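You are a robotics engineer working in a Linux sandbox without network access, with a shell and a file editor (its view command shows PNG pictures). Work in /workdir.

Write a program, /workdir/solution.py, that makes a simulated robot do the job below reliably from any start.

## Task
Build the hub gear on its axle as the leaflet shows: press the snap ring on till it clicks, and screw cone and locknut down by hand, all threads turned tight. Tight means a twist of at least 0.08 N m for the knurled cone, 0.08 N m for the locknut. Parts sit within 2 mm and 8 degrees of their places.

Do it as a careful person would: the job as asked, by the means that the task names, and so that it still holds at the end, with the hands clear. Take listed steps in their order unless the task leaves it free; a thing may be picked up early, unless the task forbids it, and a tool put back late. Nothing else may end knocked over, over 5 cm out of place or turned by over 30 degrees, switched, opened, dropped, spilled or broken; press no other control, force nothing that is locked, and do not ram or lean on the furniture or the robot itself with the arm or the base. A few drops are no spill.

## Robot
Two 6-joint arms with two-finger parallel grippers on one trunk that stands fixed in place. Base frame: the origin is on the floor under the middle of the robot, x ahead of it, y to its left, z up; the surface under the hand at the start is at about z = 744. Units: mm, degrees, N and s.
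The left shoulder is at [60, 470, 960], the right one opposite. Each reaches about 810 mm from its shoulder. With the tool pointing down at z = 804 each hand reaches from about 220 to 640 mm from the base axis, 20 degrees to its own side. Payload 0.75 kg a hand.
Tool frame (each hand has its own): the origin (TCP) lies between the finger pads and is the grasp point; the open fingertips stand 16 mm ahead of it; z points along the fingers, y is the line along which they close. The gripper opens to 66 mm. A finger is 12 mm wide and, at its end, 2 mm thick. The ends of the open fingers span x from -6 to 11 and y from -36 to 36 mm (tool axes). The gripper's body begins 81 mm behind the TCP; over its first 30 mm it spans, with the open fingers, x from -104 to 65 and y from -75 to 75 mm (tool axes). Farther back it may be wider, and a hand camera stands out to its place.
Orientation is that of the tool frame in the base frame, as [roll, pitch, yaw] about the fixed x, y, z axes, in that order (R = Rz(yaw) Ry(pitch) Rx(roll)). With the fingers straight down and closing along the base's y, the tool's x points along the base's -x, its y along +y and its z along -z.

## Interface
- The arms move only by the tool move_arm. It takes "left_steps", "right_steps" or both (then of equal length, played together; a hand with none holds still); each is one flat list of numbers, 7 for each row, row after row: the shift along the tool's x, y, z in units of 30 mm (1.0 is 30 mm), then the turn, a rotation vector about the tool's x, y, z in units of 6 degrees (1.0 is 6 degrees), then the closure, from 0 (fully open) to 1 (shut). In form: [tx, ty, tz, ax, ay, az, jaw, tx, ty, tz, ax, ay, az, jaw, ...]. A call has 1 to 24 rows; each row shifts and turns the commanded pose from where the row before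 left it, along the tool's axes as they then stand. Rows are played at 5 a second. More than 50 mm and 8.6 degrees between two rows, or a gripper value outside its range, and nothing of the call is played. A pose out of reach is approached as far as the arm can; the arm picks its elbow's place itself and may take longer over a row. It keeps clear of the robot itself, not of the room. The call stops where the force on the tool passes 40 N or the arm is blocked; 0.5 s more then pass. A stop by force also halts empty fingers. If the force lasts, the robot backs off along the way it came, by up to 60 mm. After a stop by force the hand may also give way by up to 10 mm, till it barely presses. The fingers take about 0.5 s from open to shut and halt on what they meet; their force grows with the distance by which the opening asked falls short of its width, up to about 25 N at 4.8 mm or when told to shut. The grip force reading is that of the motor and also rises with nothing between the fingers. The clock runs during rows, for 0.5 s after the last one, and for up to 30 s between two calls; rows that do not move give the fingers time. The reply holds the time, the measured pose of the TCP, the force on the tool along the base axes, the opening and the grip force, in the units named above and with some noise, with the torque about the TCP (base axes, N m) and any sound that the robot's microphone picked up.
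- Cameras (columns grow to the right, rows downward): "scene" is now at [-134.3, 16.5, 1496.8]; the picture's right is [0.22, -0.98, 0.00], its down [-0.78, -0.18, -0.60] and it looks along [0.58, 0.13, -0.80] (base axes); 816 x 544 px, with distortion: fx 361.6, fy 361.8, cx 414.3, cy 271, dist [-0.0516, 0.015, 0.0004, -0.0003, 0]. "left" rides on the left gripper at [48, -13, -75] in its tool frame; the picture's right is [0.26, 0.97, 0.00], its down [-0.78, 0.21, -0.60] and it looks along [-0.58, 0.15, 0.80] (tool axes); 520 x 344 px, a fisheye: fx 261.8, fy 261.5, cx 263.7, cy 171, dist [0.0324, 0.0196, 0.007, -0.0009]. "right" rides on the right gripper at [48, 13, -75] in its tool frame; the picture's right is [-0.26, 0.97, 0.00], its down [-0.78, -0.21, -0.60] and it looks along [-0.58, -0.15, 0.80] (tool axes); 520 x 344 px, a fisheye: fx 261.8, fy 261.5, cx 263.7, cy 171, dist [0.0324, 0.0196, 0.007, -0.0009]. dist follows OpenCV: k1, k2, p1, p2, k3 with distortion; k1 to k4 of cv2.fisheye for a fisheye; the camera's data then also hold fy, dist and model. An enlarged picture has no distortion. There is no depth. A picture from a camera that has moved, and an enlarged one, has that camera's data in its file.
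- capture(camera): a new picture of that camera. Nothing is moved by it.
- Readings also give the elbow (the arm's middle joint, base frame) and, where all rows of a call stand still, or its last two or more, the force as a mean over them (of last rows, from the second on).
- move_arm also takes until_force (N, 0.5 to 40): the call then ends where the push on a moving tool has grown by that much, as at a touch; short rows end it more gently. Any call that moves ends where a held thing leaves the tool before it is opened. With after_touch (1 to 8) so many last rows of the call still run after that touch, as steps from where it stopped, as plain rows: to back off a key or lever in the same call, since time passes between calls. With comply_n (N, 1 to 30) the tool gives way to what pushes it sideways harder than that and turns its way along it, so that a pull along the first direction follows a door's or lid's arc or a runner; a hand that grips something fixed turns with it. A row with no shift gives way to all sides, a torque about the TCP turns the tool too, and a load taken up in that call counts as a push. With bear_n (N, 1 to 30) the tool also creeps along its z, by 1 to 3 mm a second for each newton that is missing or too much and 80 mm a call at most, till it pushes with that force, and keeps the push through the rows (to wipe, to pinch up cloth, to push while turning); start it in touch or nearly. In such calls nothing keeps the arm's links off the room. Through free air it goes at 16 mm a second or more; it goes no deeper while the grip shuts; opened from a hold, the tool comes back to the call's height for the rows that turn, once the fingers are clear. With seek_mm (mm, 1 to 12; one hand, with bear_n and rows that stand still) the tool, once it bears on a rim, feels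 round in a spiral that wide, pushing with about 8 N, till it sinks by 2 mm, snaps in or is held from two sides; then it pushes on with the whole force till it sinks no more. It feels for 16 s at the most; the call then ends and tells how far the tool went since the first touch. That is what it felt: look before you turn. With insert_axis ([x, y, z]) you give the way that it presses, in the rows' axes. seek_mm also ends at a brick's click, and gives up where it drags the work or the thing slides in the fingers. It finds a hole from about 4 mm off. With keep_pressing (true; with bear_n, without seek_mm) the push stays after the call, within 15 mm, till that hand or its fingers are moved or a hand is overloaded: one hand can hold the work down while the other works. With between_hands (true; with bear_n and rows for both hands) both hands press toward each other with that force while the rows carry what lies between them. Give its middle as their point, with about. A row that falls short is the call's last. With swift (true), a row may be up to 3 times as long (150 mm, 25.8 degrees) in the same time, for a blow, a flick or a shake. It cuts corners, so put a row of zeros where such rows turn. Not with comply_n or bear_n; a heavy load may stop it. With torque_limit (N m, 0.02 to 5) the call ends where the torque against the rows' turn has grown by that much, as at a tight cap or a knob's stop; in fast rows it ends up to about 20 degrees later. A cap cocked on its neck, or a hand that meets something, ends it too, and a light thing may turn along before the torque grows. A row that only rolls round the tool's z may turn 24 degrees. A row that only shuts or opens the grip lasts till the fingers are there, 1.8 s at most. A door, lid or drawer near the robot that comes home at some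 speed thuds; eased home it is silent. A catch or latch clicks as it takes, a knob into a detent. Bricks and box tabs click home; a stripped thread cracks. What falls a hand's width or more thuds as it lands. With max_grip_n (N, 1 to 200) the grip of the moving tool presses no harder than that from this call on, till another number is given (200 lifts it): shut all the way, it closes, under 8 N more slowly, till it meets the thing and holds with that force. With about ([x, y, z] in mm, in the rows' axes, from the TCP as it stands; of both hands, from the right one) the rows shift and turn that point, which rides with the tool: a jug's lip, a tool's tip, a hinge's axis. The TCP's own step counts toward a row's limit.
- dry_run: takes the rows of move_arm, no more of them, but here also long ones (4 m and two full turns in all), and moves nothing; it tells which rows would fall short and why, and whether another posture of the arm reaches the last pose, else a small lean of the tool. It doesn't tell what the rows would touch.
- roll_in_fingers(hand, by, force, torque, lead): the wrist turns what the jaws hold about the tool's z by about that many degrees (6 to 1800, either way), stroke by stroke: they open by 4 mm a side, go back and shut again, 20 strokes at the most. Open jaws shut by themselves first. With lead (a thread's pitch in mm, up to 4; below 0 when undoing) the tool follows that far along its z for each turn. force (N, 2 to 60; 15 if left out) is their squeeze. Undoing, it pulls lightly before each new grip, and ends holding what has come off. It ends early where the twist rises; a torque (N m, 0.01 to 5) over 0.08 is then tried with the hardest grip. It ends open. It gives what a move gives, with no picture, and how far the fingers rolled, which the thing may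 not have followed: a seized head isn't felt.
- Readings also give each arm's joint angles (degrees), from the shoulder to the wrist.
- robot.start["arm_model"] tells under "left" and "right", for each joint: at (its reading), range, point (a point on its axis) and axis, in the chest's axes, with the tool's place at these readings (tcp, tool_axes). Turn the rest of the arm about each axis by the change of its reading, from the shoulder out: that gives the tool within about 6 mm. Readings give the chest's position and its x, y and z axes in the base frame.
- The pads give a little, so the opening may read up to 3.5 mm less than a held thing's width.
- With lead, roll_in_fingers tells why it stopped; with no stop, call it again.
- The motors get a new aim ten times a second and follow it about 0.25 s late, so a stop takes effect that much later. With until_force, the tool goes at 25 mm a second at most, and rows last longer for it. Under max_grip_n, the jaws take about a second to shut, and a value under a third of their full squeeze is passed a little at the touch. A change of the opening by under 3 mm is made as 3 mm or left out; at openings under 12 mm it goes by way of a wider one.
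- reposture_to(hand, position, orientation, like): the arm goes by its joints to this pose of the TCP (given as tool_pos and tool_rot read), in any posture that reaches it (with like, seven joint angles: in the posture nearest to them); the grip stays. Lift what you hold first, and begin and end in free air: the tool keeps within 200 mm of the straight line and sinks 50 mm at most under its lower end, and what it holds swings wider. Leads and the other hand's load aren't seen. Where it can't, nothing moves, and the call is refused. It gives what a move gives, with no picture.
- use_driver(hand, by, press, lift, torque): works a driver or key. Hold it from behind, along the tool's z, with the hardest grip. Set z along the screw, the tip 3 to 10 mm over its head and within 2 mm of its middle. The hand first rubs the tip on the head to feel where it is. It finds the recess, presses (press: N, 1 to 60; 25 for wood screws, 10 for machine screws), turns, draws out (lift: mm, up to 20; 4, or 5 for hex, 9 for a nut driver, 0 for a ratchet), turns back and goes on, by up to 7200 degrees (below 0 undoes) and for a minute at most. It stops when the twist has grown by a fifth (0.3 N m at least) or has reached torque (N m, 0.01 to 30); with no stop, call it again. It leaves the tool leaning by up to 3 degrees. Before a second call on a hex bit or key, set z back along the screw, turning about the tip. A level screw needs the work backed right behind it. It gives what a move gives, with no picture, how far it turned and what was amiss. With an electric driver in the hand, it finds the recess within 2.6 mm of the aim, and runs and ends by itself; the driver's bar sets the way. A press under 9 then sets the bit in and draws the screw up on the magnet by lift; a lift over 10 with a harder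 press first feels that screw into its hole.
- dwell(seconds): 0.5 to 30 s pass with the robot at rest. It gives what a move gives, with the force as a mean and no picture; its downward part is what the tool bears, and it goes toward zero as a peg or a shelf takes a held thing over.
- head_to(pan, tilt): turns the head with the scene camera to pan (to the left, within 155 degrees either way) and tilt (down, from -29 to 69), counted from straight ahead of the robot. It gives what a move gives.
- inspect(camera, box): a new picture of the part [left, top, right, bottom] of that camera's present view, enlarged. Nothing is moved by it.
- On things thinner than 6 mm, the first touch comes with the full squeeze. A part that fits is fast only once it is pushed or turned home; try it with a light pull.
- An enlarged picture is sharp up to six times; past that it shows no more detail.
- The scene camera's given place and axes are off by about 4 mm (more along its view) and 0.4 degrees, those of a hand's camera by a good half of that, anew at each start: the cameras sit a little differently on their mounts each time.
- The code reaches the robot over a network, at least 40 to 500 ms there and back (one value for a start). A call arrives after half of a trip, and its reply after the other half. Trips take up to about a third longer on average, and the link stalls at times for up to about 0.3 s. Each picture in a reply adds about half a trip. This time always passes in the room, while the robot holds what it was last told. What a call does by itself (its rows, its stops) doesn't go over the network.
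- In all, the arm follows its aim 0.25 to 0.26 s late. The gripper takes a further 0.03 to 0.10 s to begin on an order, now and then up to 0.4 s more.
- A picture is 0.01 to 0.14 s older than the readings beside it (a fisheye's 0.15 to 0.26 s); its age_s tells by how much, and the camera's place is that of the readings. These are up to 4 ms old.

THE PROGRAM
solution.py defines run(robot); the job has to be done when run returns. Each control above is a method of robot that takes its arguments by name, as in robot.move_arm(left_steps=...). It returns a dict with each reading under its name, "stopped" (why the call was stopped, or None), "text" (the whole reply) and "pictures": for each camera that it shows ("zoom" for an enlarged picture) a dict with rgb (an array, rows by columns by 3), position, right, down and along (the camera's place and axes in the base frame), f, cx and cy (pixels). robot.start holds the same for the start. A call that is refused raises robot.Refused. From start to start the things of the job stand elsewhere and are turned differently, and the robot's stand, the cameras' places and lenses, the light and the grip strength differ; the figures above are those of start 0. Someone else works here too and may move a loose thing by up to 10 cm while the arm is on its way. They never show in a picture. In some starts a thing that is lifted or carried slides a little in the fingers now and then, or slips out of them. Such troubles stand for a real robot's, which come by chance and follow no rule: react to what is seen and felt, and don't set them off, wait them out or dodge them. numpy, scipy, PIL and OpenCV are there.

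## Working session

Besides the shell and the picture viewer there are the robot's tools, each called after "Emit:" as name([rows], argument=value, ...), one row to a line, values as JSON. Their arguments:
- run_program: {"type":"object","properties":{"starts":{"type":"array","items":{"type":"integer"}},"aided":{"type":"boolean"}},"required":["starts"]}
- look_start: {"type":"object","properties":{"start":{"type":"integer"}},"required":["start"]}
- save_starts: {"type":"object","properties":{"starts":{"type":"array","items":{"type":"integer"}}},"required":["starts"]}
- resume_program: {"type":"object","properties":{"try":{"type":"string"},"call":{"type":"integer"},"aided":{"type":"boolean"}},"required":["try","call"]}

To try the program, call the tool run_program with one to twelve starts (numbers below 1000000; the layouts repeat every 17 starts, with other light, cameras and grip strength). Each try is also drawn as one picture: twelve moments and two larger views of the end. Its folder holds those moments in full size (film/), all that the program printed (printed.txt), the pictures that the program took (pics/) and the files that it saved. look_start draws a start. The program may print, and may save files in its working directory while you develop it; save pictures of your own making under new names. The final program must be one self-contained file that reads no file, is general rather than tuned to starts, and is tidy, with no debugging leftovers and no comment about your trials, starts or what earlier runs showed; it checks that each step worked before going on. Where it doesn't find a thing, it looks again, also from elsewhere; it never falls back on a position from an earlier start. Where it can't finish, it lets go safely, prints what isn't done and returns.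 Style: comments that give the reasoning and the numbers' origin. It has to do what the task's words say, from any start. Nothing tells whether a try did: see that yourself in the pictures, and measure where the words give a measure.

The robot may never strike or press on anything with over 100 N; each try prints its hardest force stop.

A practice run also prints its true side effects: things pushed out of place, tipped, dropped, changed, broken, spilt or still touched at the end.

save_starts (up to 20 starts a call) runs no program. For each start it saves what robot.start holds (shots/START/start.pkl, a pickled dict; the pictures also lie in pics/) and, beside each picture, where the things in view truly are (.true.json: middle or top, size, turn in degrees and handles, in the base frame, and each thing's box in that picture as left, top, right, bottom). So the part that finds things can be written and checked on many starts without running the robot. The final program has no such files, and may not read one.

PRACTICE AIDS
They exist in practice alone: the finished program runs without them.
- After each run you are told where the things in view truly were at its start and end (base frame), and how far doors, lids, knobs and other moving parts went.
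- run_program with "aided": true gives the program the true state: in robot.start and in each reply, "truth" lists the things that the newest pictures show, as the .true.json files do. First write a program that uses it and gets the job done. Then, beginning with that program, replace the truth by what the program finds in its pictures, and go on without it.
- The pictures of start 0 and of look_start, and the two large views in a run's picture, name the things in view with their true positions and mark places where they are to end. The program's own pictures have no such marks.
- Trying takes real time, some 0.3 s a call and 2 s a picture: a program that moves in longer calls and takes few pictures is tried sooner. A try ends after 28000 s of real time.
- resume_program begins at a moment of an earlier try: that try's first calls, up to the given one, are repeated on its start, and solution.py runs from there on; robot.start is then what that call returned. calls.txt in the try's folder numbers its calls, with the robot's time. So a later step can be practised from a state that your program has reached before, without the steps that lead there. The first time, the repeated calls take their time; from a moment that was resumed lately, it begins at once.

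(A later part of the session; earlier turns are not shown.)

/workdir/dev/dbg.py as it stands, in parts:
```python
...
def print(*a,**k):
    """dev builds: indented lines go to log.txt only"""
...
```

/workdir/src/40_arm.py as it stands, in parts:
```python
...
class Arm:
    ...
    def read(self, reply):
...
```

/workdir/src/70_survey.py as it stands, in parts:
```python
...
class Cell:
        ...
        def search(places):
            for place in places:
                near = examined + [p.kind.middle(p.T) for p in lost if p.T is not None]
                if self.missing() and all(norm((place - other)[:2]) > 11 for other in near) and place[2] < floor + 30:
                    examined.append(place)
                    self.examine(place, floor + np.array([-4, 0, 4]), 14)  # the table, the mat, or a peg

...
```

Emit:
run_program(starts=[400,401,402,403,404,405,406,407,408,409,410,411])

```text
start 400: the program ran to its end; ended at 2243 s after 1469 calls; force stops 0; side effects: none; picture: runs/072_start400/film.png
truly, at the start (base frame, mm): ball cage middle [385.0, 38.0, 753.0], turned -90.0 degrees; ball cage middle [385.0, -25.0, 753.0], turned -90.0 degrees; planet carrier middle [460.0, -12.0, 753.0], turned -90.0 degrees; planet gear middle [333.0, -64.0, 749.0], turned -104.0 degrees; planet gear middle [333.0, -152.0, 751.0], turned -98.0 degrees; planet gear middle [322.0, -198.0, 753.0], turned -90.0 degrees; gear ring middle [545.0, -27.0, 755.0], turned 96.0 degrees; pawl middle [332.0, -282.0, 750.0], turned -100.0 degrees; bronze clutch middle [385.0, -88.0, 754.0], turned -90.0 degrees; ball ring middle [580.0, -109.0, 753.0], turned -1.0 degrees; sprocket driver middle [447.0, -250.0, 756.0], turned -93.0 degrees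; dust ring middle [542.0, -295.0, 753.0], turned -90.0 degrees; three-lug sprocket middle [588.0, -200.0, 755.0], turned -90.0 degrees; snap ring middle [385.0, -290.0, 755.0], turned -90.0 degrees; knurled cone middle [377.0, -137.0, 751.0], turned -66.0 degrees; locknut middle [368.0, -234.0, 748.0], turned -76.0 degrees
truly, at the end (base frame, mm): ball cage middle [482.0, -130.0, 825.0], turned -132.0 degrees; ball cage middle [482.0, -130.0, 776.0], turned -89.0 degrees; planet carrier middle [482.0, -130.0, 784.0], turned -89.0 degrees; planet gear middle [474.0, -144.0, 794.0], turned 6.0 degrees; planet gear middle [498.0, -129.0, 794.0], turned -80.0 degrees; planet gear middle [474.0, -116.0, 794.0], turned 167.0 degrees; gear ring middle [482.0, -130.0, 800.0], turned 90.0 degrees; pawl middle [500.0, -130.0, 812.0], turned -90.0 degrees; bronze clutch middle [482.0, -130.0, 812.0], turned -177.0 degrees; ball ring middle [482.0, -130.0, 815.0], turned -20.0 degrees; sprocket driver middle [482.0, -130.0, 831.0], turned 30.0 degrees; dust ring middle [482.0, -130.0, 833.0], turned -144.0 degrees; three-lug sprocket middle [482.0, -130.0, 836.0], turned -90.0 degrees; snap ring middle [482.0, -130.0, 840.0], turned 85.0 degrees; knurled cone middle [482.0, -130.0, 847.0], turned -166.0 degrees; locknut middle [482.0, -130.0, 856.0], turned 90.0 degrees
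Trouble: the sprocket driver is not where it was.
Done: the hub is built, the snap ring has clicked, and cone and locknut are tight.

start 401: the program ran to its end; ended at 2098 s after 1362 calls; force stops 0; side effects: none; picture: runs/072_start401/film.png
truly, at the start (base frame, mm): ball cage middle [335.0, 38.0, 753.0], turned -90.0 degrees; ball cage middle [335.0, -25.0, 753.0], turned -90.0 degrees; planet carrier middle [410.0, -12.0, 753.0], turned -90.0 degrees; planet pin middle [371.0, -58.0, 754.0], turned -55.0 degrees; planet gear middle [272.0, -98.0, 753.0], turned -90.0 degrees; planet pin middle [423.0, -80.0, 754.0], turned 102.0 degrees; planet gear middle [300.0, -154.0, 749.0], turned -69.0 degrees; planet gear middle [284.0, -261.0, 749.0], turned -96.0 degrees; gear ring middle [491.0, 28.0, 755.0], turned -98.0 degrees; pawl middle [481.0, -230.0, 750.0], turned 83.0 degrees; pawl middle [353.0, -179.0, 750.0], turned -128.0 degrees; bronze clutch middle [367.0, -94.0, 750.0], turned -94.0 degrees; ball ring middle [520.0, -96.0, 753.0], turned 23.0 degrees; sprocket driver middle [414.0, -209.0, 755.0], turned -80.0 degrees; dust ring middle [492.0, -295.0, 753.0], turned -90.0 degrees; three-lug sprocket middle [538.0, -200.0, 755.0], turned -90.0 degrees
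truly, at the end (base frame, mm): ball cage middle [432.0, -130.0, 825.0], turned -138.0 degrees; ball cage middle [432.0, -130.0, 776.0], turned -19.0 degrees; planet carrier middle [432.0, -130.0, 784.0], turned -91.0 degrees; planet gear middle [424.0, -115.0, 794.0], turned 21.0 degrees; planet pin middle [449.0, -130.0, 792.0], turned -20.0 degrees; planet gear middle [449.0, -130.0, 794.0], turned -52.0 degrees; planet gear middle [423.0, -144.0, 794.0], turned 160.0 degrees; gear ring middle [432.0, -130.0, 800.0], turned -90.0 degrees; pawl middle [450.0, -130.0, 812.0], turned -92.0 degrees; pawl middle [415.0, -130.0, 812.0], turned 90.0 degrees; bronze clutch middle [432.0, -130.0, 812.0], turned 88.0 degrees; ball ring middle [432.0, -130.0, 815.0], turned -44.0 degrees; sprocket driver middle [432.0, -130.0, 831.0], turned 152.0 degrees; dust ring middle [432.0, -130.0, 833.0], turned 161.0 degrees; three-lug sprocket middle [432.0, -130.0, 836.0], turned 153.0 degrees; snap ring middle [432.0, -130.0, 840.0], turned -82.0 degrees
Done: the hub is built, the snap ring has clicked, and cone and locknut are tight.

start 402: the program ran to its end; ended at 2563 s after 1821 calls; force stops 0; side effects: none; picture: runs/072_start402/film.png
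truly, at the start (base frame, mm): ball cage middle [385.0, 88.0, 753.0], turned -90.0 degrees; ball cage middle [385.0, 25.0, 753.0], turned -90.0 degrees; planet carrier middle [460.0, 38.0, 753.0], turned -90.0 degrees; planet pin middle [332.0, -2.0, 754.0], turned 99.0 degrees; planet gear middle [347.0, -53.0, 749.0], turned -71.0 degrees; planet gear middle [347.0, -189.0, 749.0], turned -92.0 degrees; planet gear middle [322.0, -148.0, 753.0], turned -90.0 degrees; gear ring middle [536.0, 63.0, 755.0], turned -176.0 degrees; pawl middle [525.0, -143.0, 750.0], turned -105.0 degrees; pawl middle [429.0, -247.0, 750.0], turned 96.0 degrees; bronze clutch middle [413.0, -58.0, 750.0], turned -96.0 degrees; ball ring middle [575.0, -63.0, 753.0], turned -80.0 degrees; sprocket driver middle [474.0, -210.0, 755.0], turned -84.0 degrees; dust ring middle [542.0, -245.0, 753.0], turned -90.0 degrees; three-lug sprocket middle [588.0, -150.0, 755.0], turned -90.0 degrees; snap ring middle [385.0, -240.0, 755.0], turned -90.0 degrees
truly, at the end (base frame, mm): ball cage middle [482.0, -80.0, 825.0], turned 130.0 degrees; ball cage middle [482.0, -80.0, 776.0], turned -139.0 degrees; planet carrier middle [482.0, -80.0, 784.0], turned 149.0 degrees; planet pin middle [473.0, -94.0, 792.0], turned 151.0 degrees; planet gear middle [474.0, -65.0, 794.0], turned 28.0 degrees; planet gear middle [473.0, -94.0, 794.0], turned 24.0 degrees; planet gear middle [499.0, -80.0, 794.0], turned 75.0 degrees; gear ring middle [482.0, -80.0, 800.0], turned 87.0 degrees; pawl middle [500.0, -81.0, 812.0], turned -93.0 degrees; bronze clutch middle [482.0, -80.0, 812.0], turned -90.0 degrees; ball ring middle [482.0, -80.0, 815.0], turned -167.0 degrees; sprocket driver middle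 [482.0, -80.0, 831.0], turned 149.0 degrees; dust ring middle [482.0, -80.0, 833.0], turned -91.0 degrees; three-lug sprocket middle [482.0, -80.0, 836.0], turned -91.0 degrees; snap ring middle [482.0, -80.0, 840.0], turned 35.0 degrees; knurled cone middle [482.0, -80.0, 847.0], turned -82.0 degrees
Trouble: the ball cage does not go into its place.
Done: the hub is built, the snap ring has clicked, and cone and locknut are tight.

start 403: the program ran to its end; ended at 2011 s after 1574 calls; force stops 0; side effects: none; picture: runs/072_start403/film.png
truly, at the start (base frame, mm): ball cage middle [385.0, 38.0, 753.0], turned -90.0 degrees; ball cage middle [385.0, -25.0, 753.0], turned -90.0 degrees; planet carrier middle [460.0, -12.0, 753.0], turned -90.0 degrees; planet pin middle [430.0, -221.0, 754.0], turned 88.0 degrees; planet gear middle [331.0, -115.0, 749.0], turned -95.0 degrees; planet pin middle [347.0, -13.0, 754.0], turned -49.0 degrees; planet gear middle [326.0, -164.0, 749.0], turned -86.0 degrees; planet gear middle [341.0, -237.0, 749.0], turned -82.0 degrees; gear ring middle [573.0, -20.0, 755.0], turned 115.0 degrees; pawl middle [420.0, -151.0, 750.0], turned -57.0 degrees; pawl middle [415.0, -186.0, 750.0], turned 104.0 degrees; bronze clutch middle [385.0, -88.0, 754.0], turned -90.0 degrees; ball ring middle [573.0, -103.0, 753.0], turned 88.0 degrees; sprocket driver middle [461.0, -273.0, 755.0], turned -76.0 degrees; dust ring middle [542.0, -295.0, 753.0], turned -90.0 degrees; three-lug sprocket middle [588.0, -200.0, 755.0], turned -90.0 degrees
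truly, at the end (base frame, mm): ball cage middle [482.0, -130.0, 825.0], turned -169.0 degrees; ball cage middle [482.0, -130.0, 776.0], turned -58.0 degrees; planet carrier middle [482.0, -130.0, 784.0], turned -90.0 degrees; planet pin middle [474.0, -116.0, 792.0], turned -76.0 degrees; planet gear middle [473.0, -144.0, 794.0], turned 10.0 degrees; planet pin middle [474.0, -145.0, 792.0], turned -55.0 degrees; planet gear middle [474.0, -116.0, 794.0], turned 90.0 degrees; planet gear middle [499.0, -130.0, 794.0], turned 9.0 degrees; gear ring middle [482.0, -131.0, 800.0], turned 89.0 degrees; pawl middle [500.0, -131.0, 812.0], turned -92.0 degrees; pawl middle [464.0, -131.0, 812.0], turned 89.0 degrees; bronze clutch middle [482.0, -130.0, 812.0], turned -92.0 degrees; ball ring middle [482.0, -130.0, 815.0], turned 99.0 degrees; sprocket driver middle [482.0, -130.0, 831.0], turned 30.0 degrees; dust ring middle [482.0, -130.0, 833.0], turned -95.0 degrees; three-lug sprocket middle [482.0, -130.0, 836.0], turned -89.0 degrees
Done: the hub is built, the snap ring has clicked, and cone and locknut are tight.

start 404: the program ran to its end; ended at 2338 s after 1442 calls; force stops 0; side effects: none; picture: runs/072_start404/film.png
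truly, at the start (base frame, mm): ball cage middle [285.0, 138.0, 753.0], turned -90.0 degrees; ball cage middle [285.0, 75.0, 753.0], turned -90.0 degrees; planet carrier middle [360.0, 88.0, 753.0], turned -90.0 degrees; planet pin middle [446.0, 41.0, 754.0], turned -82.0 degrees; planet gear middle [246.0, 21.0, 749.0], turned -88.0 degrees; planet gear middle [328.0, -126.0, 749.0], turned -77.0 degrees; planet pin middle [417.0, -129.0, 754.0], turned -25.0 degrees; planet gear middle [249.0, -83.0, 749.0], turned -75.0 degrees; gear ring middle [457.0, 98.0, 755.0], turned 108.0 degrees; pawl middle [252.0, -39.0, 750.0], turned 111.0 degrees; pawl middle [296.0, -97.0, 750.0], turned 63.0 degrees; bronze clutch middle [290.0, 33.0, 750.0], turned -96.0 degrees; ball ring middle [485.0, -15.0, 753.0], turned -164.0 degrees; sprocket driver middle [373.0, -180.0, 755.0], turned -90.0 degrees; dust ring middle [442.0, -195.0, 753.0], turned -90.0 degrees; three-lug sprocket middle [488.0, -100.0, 755.0], turned -90.0 degrees
truly, at the end (base frame, mm): ball cage middle [382.0, -30.0, 825.0], turned 115.0 degrees; ball cage middle [382.0, -30.0, 776.0], turned -89.0 degrees; planet carrier middle [382.0, -30.0, 784.0], turned 149.0 degrees; planet pin middle [399.0, -30.0, 792.0], turned -5.0 degrees; planet gear middle [374.0, -45.0, 794.0], turned 177.0 degrees; planet gear middle [399.0, -30.0, 794.0], turned 10.0 degrees; planet pin middle [374.0, -45.0, 792.0], turned -94.0 degrees; planet gear middle [374.0, -16.0, 794.0], turned 63.0 degrees; gear ring middle [382.0, -30.0, 800.0], turned 91.0 degrees; pawl middle [364.0, -30.0, 812.0], turned 90.0 degrees; pawl middle [399.0, -30.0, 812.0], turned -90.0 degrees; bronze clutch middle [382.0, -30.0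, 812.0], turned 178.0 degrees; ball ring middle [382.0, -30.0, 815.0], turned 127.0 degrees; sprocket driver middle [382.0, -30.0, 831.0], turned 29.0 degrees; dust ring middle [382.0, -30.0, 833.0], turned -151.0 degrees; three-lug sprocket middle [382.0, -30.0, 836.0], turned 29.0 degrees
Trouble: the right arm was stopped: stopped in row 7 (right hand): the held thing left the tool; the commanded pose is now the measured one.
Done: the hub is built, the snap ring has clicked, and cone and locknut are tight.

start 405: the program ran to its end; ended at 2158 s after 1553 calls; force stops 0; side effects: none; picture: runs/072_start405/film.png
truly, at the start (base frame, mm): ball cage middle [335.0, 238.0, 753.0], turned -90.0 degrees; ball cage middle [335.0, 175.0, 753.0], turned -90.0 degrees; planet carrier middle [410.0, 188.0, 753.0], turned -90.0 degrees; planet pin middle [335.0, 207.0, 754.0], turned 7.0 degrees; planet gear middle [288.0, 105.0, 749.0], turned -102.0 degrees; planet pin middle [281.0, 165.0, 754.0], turned 8.0 degrees; planet gear middle [301.0, 38.0, 749.0], turned -88.0 degrees; planet pin middle [426.0, 132.0, 754.0], turned 100.0 degrees; planet gear middle [288.0, -5.0, 749.0], turned -104.0 degrees; gear ring middle [506.0, 215.0, 755.0], turned -100.0 degrees; pawl middle [453.0, 130.0, 750.0], turned -54.0 degrees; pawl middle [465.0, -48.0, 750.0], turned 172.0 degrees; bronze clutch middle [344.0, 130.0, 750.0], turned -86.0 degrees; ball ring middle [524.0, 110.0, 753.0], turned -30.0 degrees; sprocket driver middle [429.0, 2.0, 755.0], turned -91.0 degrees; dust ring middle [492.0, -95.0, 753.0], turned -90.0 degrees
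truly, at the end (base frame, mm): ball cage middle [432.0, 70.0, 825.0], turned 83.0 degrees; ball cage middle [432.0, 70.0, 776.0], turned 57.0 degrees; planet carrier middle [432.0, 70.0, 784.0], turned 32.0 degrees; planet gear middle [423.0, 84.0, 794.0], turned -166.0 degrees; planet pin middle [449.0, 71.0, 792.0], turned -34.0 degrees; planet gear middle [425.0, 55.0, 794.0], turned -11.0 degrees; planet gear middle [449.0, 71.0, 794.0], turned -93.0 degrees; gear ring middle [432.0, 70.0, 800.0], turned -90.0 degrees; pawl middle [414.0, 70.0, 812.0], turned 90.0 degrees; pawl middle [449.0, 70.0, 812.0], turned -90.0 degrees; bronze clutch middle [432.0, 70.0, 812.0], turned 1.0 degrees; ball ring middle [432.0, 70.0, 815.0], turned 16.0 degrees; sprocket driver middle [432.0, 70.0, 831.0], turned -90.0 degrees; dust ring middle [432.0, 70.0, 833.0], turned -19.0 degrees; three-lug sprocket middle [432.0, 70.0, 836.0], turned -89.0 degrees; snap ring middle [432.0, 70.0, 840.0], turned -137.0 degrees
Done: the hub is built, the snap ring has clicked, and cone and locknut are tight.

start 406: the program ran to its end; ended at 2556 s after 1641 calls; force stops 0; side effects: none; picture: runs/072_start406/film.png
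truly, at the start (base frame, mm): ball cage middle [335.0, 138.0, 753.0], turned -90.0 degrees; ball cage middle [286.0, 95.0, 751.0], turned -91.0 degrees; planet carrier middle [410.0, 88.0, 753.0], turned -90.0 degrees; planet gear middle [294.0, 31.0, 749.0], turned -96.0 degrees; planet pin middle [277.0, -56.0, 754.0], turned -159.0 degrees; planet gear middle [283.0, -169.0, 749.0], turned -103.0 degrees; planet gear middle [272.0, -98.0, 753.0], turned -90.0 degrees; gear ring middle [535.0, 118.0, 755.0], turned -97.0 degrees; pawl middle [284.0, -4.0, 750.0], turned -107.0 degrees; pawl middle [388.0, -209.0, 750.0], turned -127.0 degrees; bronze clutch middle [375.0, 30.0, 750.0], turned -90.0 degrees; ball ring middle [521.0, -14.0, 753.0], turned 102.0 degrees; sprocket driver middle [421.0, -117.0, 755.0], turned -66.0 degrees; dust ring middle [492.0, -195.0, 753.0], turned -96.0 degrees; three-lug sprocket middle [538.0, -100.0, 755.0], turned -90.0 degrees; snap ring middle [335.0, -190.0, 755.0], turned -90.0 degrees
truly, at the end (base frame, mm): ball cage middle [432.0, -30.0, 825.0], turned -157.0 degrees; ball cage middle [432.0, -30.0, 776.0], turned -29.0 degrees; planet carrier middle [432.0, -30.0, 784.0], turned -91.0 degrees; planet gear middle [424.0, -15.0, 794.0], turned 178.0 degrees; planet pin middle [424.0, -15.0, 792.0], turned -102.0 degrees; planet gear middle [449.0, -31.0, 794.0], turned 77.0 degrees; planet gear middle [424.0, -44.0, 794.0], turned 144.0 degrees; gear ring middle [431.0, -30.0, 800.0], turned -90.0 degrees; pawl middle [414.0, -30.0, 812.0], turned 90.0 degrees; pawl middle [449.0, -30.0, 812.0], turned -91.0 degrees; bronze clutch middle [432.0, -30.0, 812.0], turned -89.0 degrees; ball ring middle [432.0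, -30.0, 815.0], turned 16.0 degrees; sprocket driver middle [432.0, -30.0, 831.0], turned -90.0 degrees; dust ring middle [432.0, -30.0, 833.0], turned -72.0 degrees; three-lug sprocket middle [432.0, -30.0, 836.0], turned -91.0 degrees; snap ring middle [432.0, -30.0, 840.0], turned 65.0 degrees
Trouble: the ball cage is not where it was.
Trouble: the right arm was stopped: stopped in row 4 (right hand): the held thing left the tool; the commanded pose is now the measured one.
Done: the hub is built, the snap ring has clicked, and cone and locknut are tight.

start 407: the program ran to its end; ended at 2117 s after 1725 calls; force stops 0; side effects: none; picture: runs/072_start407/film.png
truly, at the start (base frame, mm): ball cage middle [335.0, 138.0, 753.0], turned -90.0 degrees; ball cage middle [335.0, 75.0, 753.0], turned -90.0 degrees; planet carrier middle [410.0, 88.0, 753.0], turned -90.0 degrees; planet gear middle [277.0, 33.0, 749.0], turned -98.0 degrees; planet pin middle [272.0, 98.0, 754.0], turned -90.0 degrees; planet gear middle [295.0, -133.0, 749.0], turned -113.0 degrees; planet pin middle [468.0, 73.0, 754.0], turned 134.0 degrees; planet gear middle [284.0, -78.0, 749.0], turned -91.0 degrees; gear ring middle [514.0, 140.0, 755.0], turned -89.0 degrees; pawl middle [470.0, 36.0, 750.0], turned 125.0 degrees; pawl middle [327.0, -104.0, 750.0], turned -108.0 degrees; bronze clutch middle [316.0, 14.0, 750.0], turned -96.0 degrees; ball ring middle [541.0, 7.0, 753.0], turned 117.0 degrees; sprocket driver middle [466.0, -111.0, 755.0], turned -82.0 degrees; dust ring middle [492.0, -195.0, 753.0], turned -90.0 degrees; three-lug sprocket middle [538.0, -100.0, 755.0], turned -90.0 degrees
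truly, at the end (base frame, mm): ball cage middle [432.0, -30.0, 825.0], turned -176.0 degrees; ball cage middle [432.0, -30.0, 776.0], turned 32.0 degrees; planet carrier middle [432.0, -30.0, 784.0], turned 30.0 degrees; planet gear middle [448.0, -30.0, 794.0], turned 162.0 degrees; planet gear middle [423.0, -45.0, 794.0], turned 13.0 degrees; planet gear middle [423.0, -15.0, 794.0], turned 113.0 degrees; gear ring middle [432.0, -30.0, 800.0], turned -90.0 degrees; pawl middle [414.0, -30.0, 812.0], turned 90.0 degrees; pawl middle [449.0, -30.0, 812.0], turned -90.0 degrees; bronze clutch middle [432.0, -30.0, 812.0], turned -89.0 degrees; ball ring middle [432.0, -30.0, 815.0], turned 121.0 degrees; sprocket driver middle [432.0, -30.0, 831.0], turned -90.0 degrees; dust ring middle [432.0, -30.0, 833.0], turned -73.0 degrees; three-lug sprocket middle [432.0, -30.0, 836.0], turned -90.0 degrees; snap ring middle [432.0, -30.0, 840.0], turned 179.0 degrees; knurled cone middle [432.0, -30.0, 847.0], turned -47.0 degrees
Done: the hub is built, the snap ring has clicked, and cone and locknut are tight.

start 408: the program ran to its end; ended at 1948 s after 1375 calls; force stops 0; side effects: none; picture: runs/072_start408/film.png
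truly, at the start (base frame, mm): ball cage middle [253.0, 239.0, 747.0], turned -91.0 degrees; ball cage middle [238.0, 179.0, 747.0], turned -112.0 degrees; planet carrier middle [360.0, 188.0, 753.0], turned -90.0 degrees; planet pin middle [277.0, -48.0, 754.0], turned -105.0 degrees; planet gear middle [222.0, 102.0, 753.0], turned -90.0 degrees; planet pin middle [360.0, -78.0, 754.0], turned -37.0 degrees; planet gear middle [238.0, 68.0, 749.0], turned -84.0 degrees; planet pin middle [361.0, 133.0, 754.0], turned 157.0 degrees; planet gear middle [236.0, -52.0, 749.0], turned -104.0 degrees; gear ring middle [452.0, 230.0, 755.0], turned -98.0 degrees; pawl middle [327.0, 36.0, 750.0], turned 143.0 degrees; pawl middle [331.0, -77.0, 750.0], turned -73.0 degrees; bronze clutch middle [286.0, 95.0, 752.0], turned -105.0 degrees; ball ring middle [477.0, 80.0, 753.0], turned -89.0 degrees; sprocket driver middle [369.0, -22.0, 755.0], turned -86.0 degrees; dust ring middle [442.0, -95.0, 753.0], turned -90.0 degrees
truly, at the end (base frame, mm): ball cage middle [382.0, 70.0, 776.0], turned 18.0 degrees; ball cage middle [382.0, 70.0, 825.0], turned 118.0 degrees; planet carrier middle [382.0, 70.0, 784.0], turned 150.0 degrees; planet pin middle [373.0, 85.0, 792.0], turned -111.0 degrees; planet gear middle [374.0, 56.0, 794.0], turned 159.0 degrees; planet pin middle [373.0, 56.0, 792.0], turned -91.0 degrees; planet gear middle [374.0, 84.0, 794.0], turned 22.0 degrees; planet pin middle [398.0, 70.0, 792.0], turned 121.0 degrees; planet gear middle [398.0, 70.0, 794.0], turned -122.0 degrees; gear ring middle [382.0, 70.0, 800.0], turned 89.0 degrees; pawl middle [364.0, 70.0, 812.0], turned 90.0 degrees; pawl middle [399.0, 69.0, 812.0], turned -91.0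 degrees; bronze clutch middle [382.0, 70.0, 812.0], turned 2.0 degrees; ball ring middle [382.0, 70.0, 815.0], turned 174.0 degrees; sprocket driver middle [382.0, 70.0, 831.0], turned -91.0 degrees; dust ring middle [382.0, 70.0, 833.0], turned -54.0 degrees
Done: the hub is built, the snap ring has clicked, and cone and locknut are tight.

start 409: the program ran to its end; ended at 2416 s after 1472 calls; force stops 0; side effects: none; picture: runs/072_start409/film.png
truly, at the start (base frame, mm): ball cage middle [335.0, 138.0, 753.0], turned -87.0 degrees; ball cage middle [335.0, 75.0, 753.0], turned -90.0 degrees; planet carrier middle [410.0, 88.0, 753.0], turned -90.0 degrees; planet pin middle [479.0, 157.0, 754.0], turned 43.0 degrees; planet gear middle [304.0, 32.0, 749.0], turned -57.0 degrees; planet pin middle [309.0, -132.0, 754.0], turned -1.0 degrees; planet gear middle [322.0, -64.0, 749.0], turned -83.0 degrees; planet pin middle [359.0, -75.0, 754.0], turned 149.0 degrees; planet gear middle [286.0, -57.0, 749.0], turned -100.0 degrees; gear ring middle [533.0, 95.0, 755.0], turned -89.0 degrees; pawl middle [286.0, -167.0, 750.0], turned -98.0 degrees; pawl middle [430.0, -207.0, 750.0], turned -100.0 degrees; bronze clutch middle [374.0, 15.0, 750.0], turned -105.0 degrees; ball ring middle [526.0, 16.0, 753.0], turned 100.0 degrees; sprocket driver middle [426.0, -158.0, 755.0], turned -89.0 degrees; dust ring middle [492.0, -195.0, 753.0], turned -90.0 degrees
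truly, at the end (base frame, mm): ball cage middle [432.0, -30.0, 825.0], turned -157.0 degrees; ball cage middle [432.0, -30.0, 776.0], turned 5.0 degrees; planet carrier middle [432.0, -30.0, 784.0], turned -89.0 degrees; planet gear middle [423.0, -15.0, 794.0], turned -97.0 degrees; planet pin middle [423.0, -16.0, 792.0], turned 4.0 degrees; planet gear middle [449.0, -30.0, 794.0], turned 55.0 degrees; planet pin middle [449.0, -30.0, 792.0], turned -6.0 degrees; planet gear middle [424.0, -45.0, 794.0], turned -3.0 degrees; gear ring middle [432.0, -30.0, 800.0], turned -91.0 degrees; pawl middle [415.0, -30.0, 812.0], turned 89.0 degrees; pawl middle [450.0, -30.0, 812.0], turned -91.0 degrees; bronze clutch middle [432.0, -30.0, 812.0], turned -87.0 degrees; ball ring middle [432.0, -30.0, 815.0], turned 87.0 degrees; sprocket driver middle [432.0, -30.0, 831.0], turned 31.0 degrees; dust ring middle [432.0, -30.0, 833.0], turned -72.0 degrees; three-lug sprocket middle [432.0, -30.0, 836.0], turned -88.0 degrees
Done: the hub is built, the snap ring has clicked, and cone and locknut are tight.

start 410: the program ran to its end; ended at 2180 s after 1698 calls; force stops 0; side effects: none; picture: runs/072_start410/film.png
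truly, at the start (base frame, mm): ball cage middle [362.0, 82.0, 750.0], turned -82.0 degrees; ball cage middle [385.0, 25.0, 753.0], turned -90.0 degrees; planet carrier middle [460.0, 38.0, 753.0], turned -90.0 degrees; planet pin middle [402.0, -127.0, 754.0], turned -14.0 degrees; planet gear middle [332.0, -55.0, 751.0], turned -113.0 degrees; planet pin middle [426.0, -94.0, 754.0], turned -158.0 degrees; planet gear middle [322.0, -98.0, 753.0], turned -90.0 degrees; planet pin middle [479.0, -157.0, 754.0], turned 69.0 degrees; planet gear middle [328.0, -238.0, 749.0], turned -94.0 degrees; gear ring middle [561.0, 106.0, 755.0], turned 176.0 degrees; pawl middle [516.0, -181.0, 750.0], turned 172.0 degrees; pawl middle [448.0, -156.0, 750.0], turned 59.0 degrees; bronze clutch middle [385.0, -38.0, 754.0], turned -90.0 degrees; ball ring middle [548.0, -44.0, 753.0], turned -87.0 degrees; sprocket driver middle [442.0, -217.0, 755.0], turned -90.0 degrees; dust ring middle [542.0, -245.0, 753.0], turned -90.0 degrees
truly, at the end (base frame, mm): ball cage middle [482.0, -80.0, 825.0], turned -37.0 degrees; ball cage middle [482.0, -80.0, 776.0], turned -127.0 degrees; planet carrier middle [482.0, -80.0, 784.0], turned 151.0 degrees; planet pin middle [473.0, -95.0, 792.0], turned 41.0 degrees; planet gear middle [498.0, -80.0, 794.0], turned -78.0 degrees; planet pin middle [473.0, -66.0, 792.0], turned 130.0 degrees; planet gear middle [473.0, -94.0, 794.0], turned 144.0 degrees; planet pin middle [499.0, -80.0, 792.0], turned -168.0 degrees; planet gear middle [473.0, -66.0, 794.0], turned 179.0 degrees; gear ring middle [482.0, -80.0, 800.0], turned 89.0 degrees; pawl middle [465.0, -79.0, 812.0], turned 89.0 degrees; pawl middle [499.0, -80.0, 812.0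], turned -91.0 degrees; bronze clutch middle [482.0, -80.0, 812.0], turned -88.0 degrees; ball ring middle [482.0, -80.0, 815.0], turned -52.0 degrees; sprocket driver middle [482.0, -80.0, 831.0], turned -90.0 degrees; dust ring middle [482.0, -80.0, 833.0], turned -84.0 degrees
Done: the hub is built, the snap ring has clicked, and cone and locknut are tight.

start 411: the program ran to its end; ended at 2776 s after 1985 calls; force stops 0; side effects: none; picture: runs/072_start411/film.png
truly, at the start (base frame, mm): ball cage middle [435.0, 38.0, 753.0], turned -90.0 degrees; ball cage middle [435.0, -25.0, 753.0], turned -90.0 degrees; planet carrier middle [510.0, -12.0, 753.0], turned -90.0 degrees; planet pin middle [527.0, 37.0, 754.0], turned 54.0 degrees; planet gear middle [381.0, -60.0, 749.0], turned -104.0 degrees; planet gear middle [405.0, -120.0, 749.0], turned -87.0 degrees; planet gear middle [377.0, -186.0, 751.0], turned -97.0 degrees; gear ring middle [617.0, 31.0, 755.0], turned -104.0 degrees; pawl middle [559.0, -74.0, 750.0], turned -154.0 degrees; pawl middle [384.0, -280.0, 750.0], turned 45.0 degrees; bronze clutch middle [450.0, -74.0, 750.0], turned -101.0 degrees; ball ring middle [638.0, -114.0, 753.0], turned -115.0 degrees; sprocket driver middle [511.0, -221.0, 755.0], turned -54.0 degrees; dust ring middle [592.0, -295.0, 753.0], turned -90.0 degrees; three-lug sprocket middle [638.0, -200.0, 755.0], turned -90.0 degrees; snap ring middle [435.0, -290.0, 755.0], turned -90.0 degrees
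truly, at the end (base frame, mm): ball cage middle [532.0, -130.0, 825.0], turned -109.0 degrees; ball cage middle [532.0, -130.0, 776.0], turned -70.0 degrees; planet carrier middle [532.0, -130.0, 784.0], turned 149.0 degrees; planet gear middle [549.0, -131.0, 794.0], turned 142.0 degrees; planet gear middle [524.0, -116.0, 794.0], turned 122.0 degrees; planet gear middle [524.0, -144.0, 794.0], turned -106.0 degrees; gear ring middle [533.0, -130.0, 800.0], turned -92.0 degrees; pawl middle [550.0, -130.0, 812.0], turned -92.0 degrees; pawl middle [515.0, -130.0, 812.0], turned 88.0 degrees; ball ring middle [532.0, -130.0, 815.0], turned -153.0 degrees; sprocket driver middle [532.0, -130.0, 831.0], turned -90.0 degrees; dust ring middle [532.0, -130.0, 833.0], turned -103.0 degrees; three-lug sprocket middle [532.0, -131.0, 836.0], turned -90.0 degrees; snap ring middle [532.0, -130.0, 840.0], turned 161.0 degrees; knurled cone middle [532.0, -130.0, 847.0], turned -90.0 degrees; locknut middle [532.0, -130.0, 856.0], turned -150.0 degrees
Trouble: the planet gear is not where it was.
Trouble: the fingers did not get hold of the knurled cone.
Done: the hub is built, the snap ring has clicked, and cone and locknut are tight.
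```

```bash
cd /workdir; ls runs/072_start401 runs/072_start401/film; ls runs/072_start401/pics | tail -6; cat dev/mont.py; tail -5 runs/072_start401/calls.txt | cut -c1-200
```

```text
runs/072_start401:
calls.txt
film
film.png
pics
printed.txt
solution.py

runs/072_start401/film:
00_0s.png
01_44s.png
02_96s.png
03_181s.png
04_308s.png
05_480s.png
06_707s.png
07_878s.png
08_1080s.png
09_1405s.png
10_1731s.png
11_2098s.png
914_zoom.json
914_zoom.png
947_zoom.json
947_zoom.png
981_zoom.json
981_zoom.png
import sys,cv2,numpy as np
# usage: mont.py out cols width files...
out,cols,w=sys.argv[1],int(sys.argv[2]),int(sys.argv[3])
ims=[]
for f in sys.argv[4:]:
    im=cv2.imread(f)
    if im is None: continue
    h=int(round(w*im.shape[0]/im.shape[1])); im=cv2.resize(im,(w,h),interpolation=cv2.INTER_AREA if w<im.shape[1] else cv2.INTER_CUBIC)
    cv2.putText(im,f.split('/')[-1][:-4],(3,14),0,0.45,(0,0,0),3); cv2.putText(im,f.split('/')[-1][:-4],(3,14),0,0.45,(0,255,255),1); ims.append(im)
H=max(i.shape[0] for i in ims)
ims=[cv2.copyMakeBorder(i,0,H-i.shape[0],0,0,0) for i in ims]
while len(ims)%cols: ims.append(ims[0]*0)
cv2.imwrite(out,np.vstack([np.hstack(ims[i:i+cols]) for i in range(0,len(ims),cols)]))
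1358 2086.0 s move_arm
1359 2088.2 s move_arm
1360 2089.4 s reposture_to
1361 2095.2 s move_arm
1362 2098.0 s move_arm
```

View /workdir/runs/072_start410/film.png

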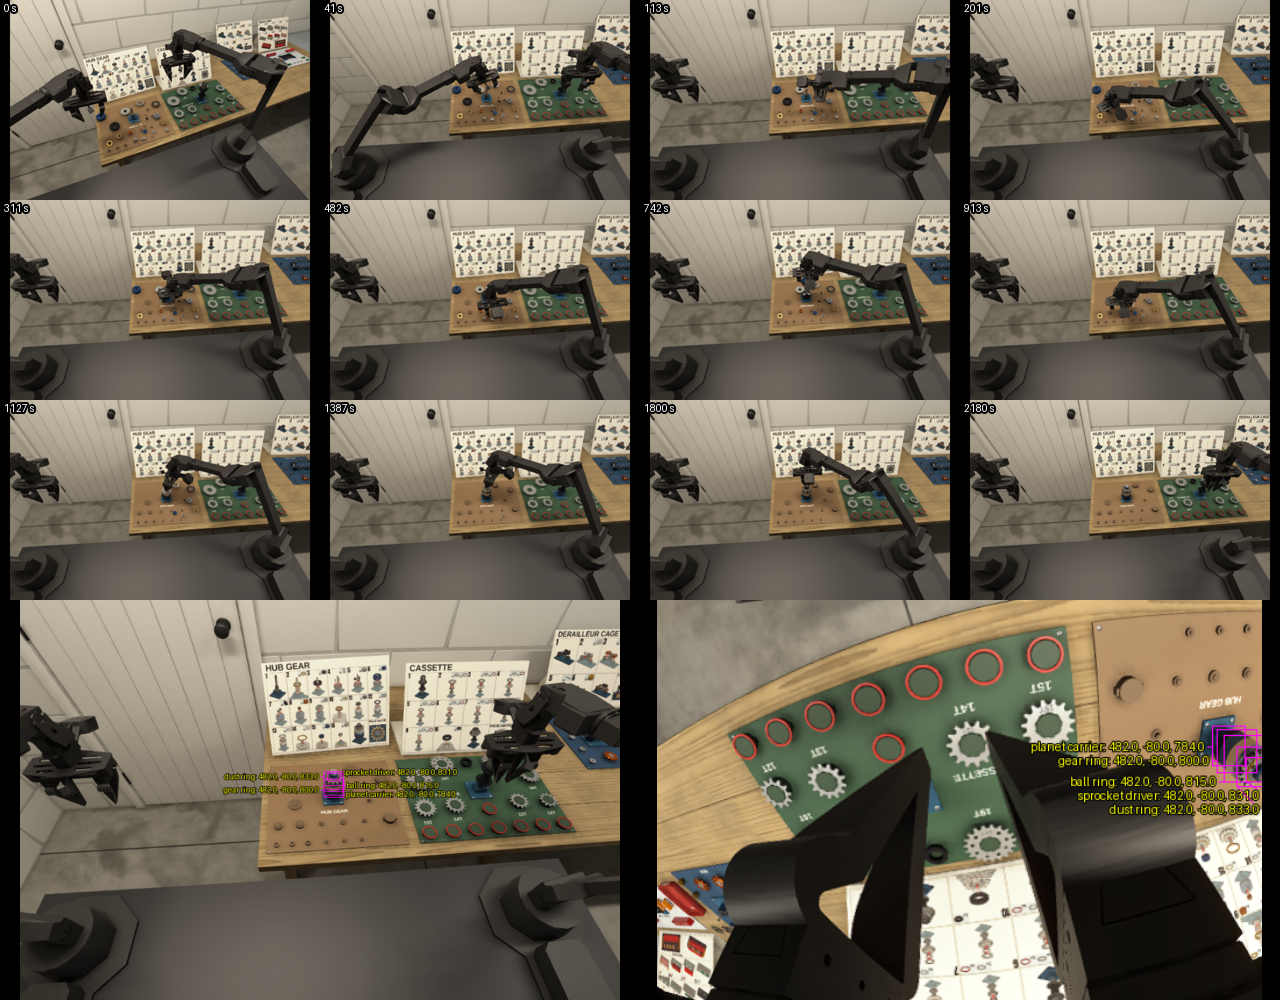

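```bash
cd /workdir; python3 - <<'E'
import glob,re,cv2,numpy as np
tiles=[]
for s in range(400,412):
    fs=sorted(glob.glob(f'runs/072_start{s}/pics/*_zoom.png'),key=lambda f:int(re.search(r'(\d+)_zoom',f).group(1)))
    n=len(open(f'runs/072_start{s}/calls.txt').read().splitlines())
    print(s,len(fs),fs[-1],n)
    im=cv2.imread(fs[-1]); h=int(320*im.shape[0]/im.shape[1]); im=cv2.resize(im,(320,h))
    t=np.zeros((330,320,3),np.uint8); t[:min(h,330)]=im[:330]
    cv2.putText(t,str(s),(3,18),0,0.6,(0,255,255),2); tiles.append(t)
cv2.imwrite('m0.png',np.vstack([np.hstack(tiles[i:i+4]) for i in (0,4,8)]))
tiles=[]
for s in range(400,412):
    f=sorted(glob.glob(f'runs/072_start{s}/film/11_*.png'))[0]
    im=cv2.imread(f); 
    if s==400: print(im.shape)
    H,W=im.shape[:2]; c=im[int(H*.28):int(H*.72),int(W*.3):int(W*.7)]
    c=cv2.resize(c,(426,312),interpolation=cv2.INTER_CUBIC); cv2.putText(c,str(s),(3,18),0,0.6,(0,255,255),2); tiles.append(c)
cv2.imwrite('m1.png',np.vstack([np.hstack(tiles[i:i+3]) for i in (0,3,6,9)]))
E
```

```text
400 203 runs/072_start400/pics/1531_zoom.png 1469
401 184 runs/072_start401/pics/1421_zoom.png 1362
402 230 runs/072_start402/pics/1884_zoom.png 1821
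403 202 runs/072_start403/pics/1633_zoom.png 1574
404 201 runs/072_start404/pics/1505_zoom.png 1442
405 206 runs/072_start405/pics/1615_zoom.png 1553
406 222 runs/072_start406/pics/1704_zoom.png 1641
407 219 runs/072_start407/pics/1785_zoom.png 1725
408 187 runs/072_start408/pics/1435_zoom.png 1375
409 187 runs/072_start409/pics/1534_zoom.png 1472
410 208 runs/072_start410/pics/1758_zoom.png 1698
411 232 runs/072_start411/pics/2051_zoom.png 1985
(400, 640, 3)
```

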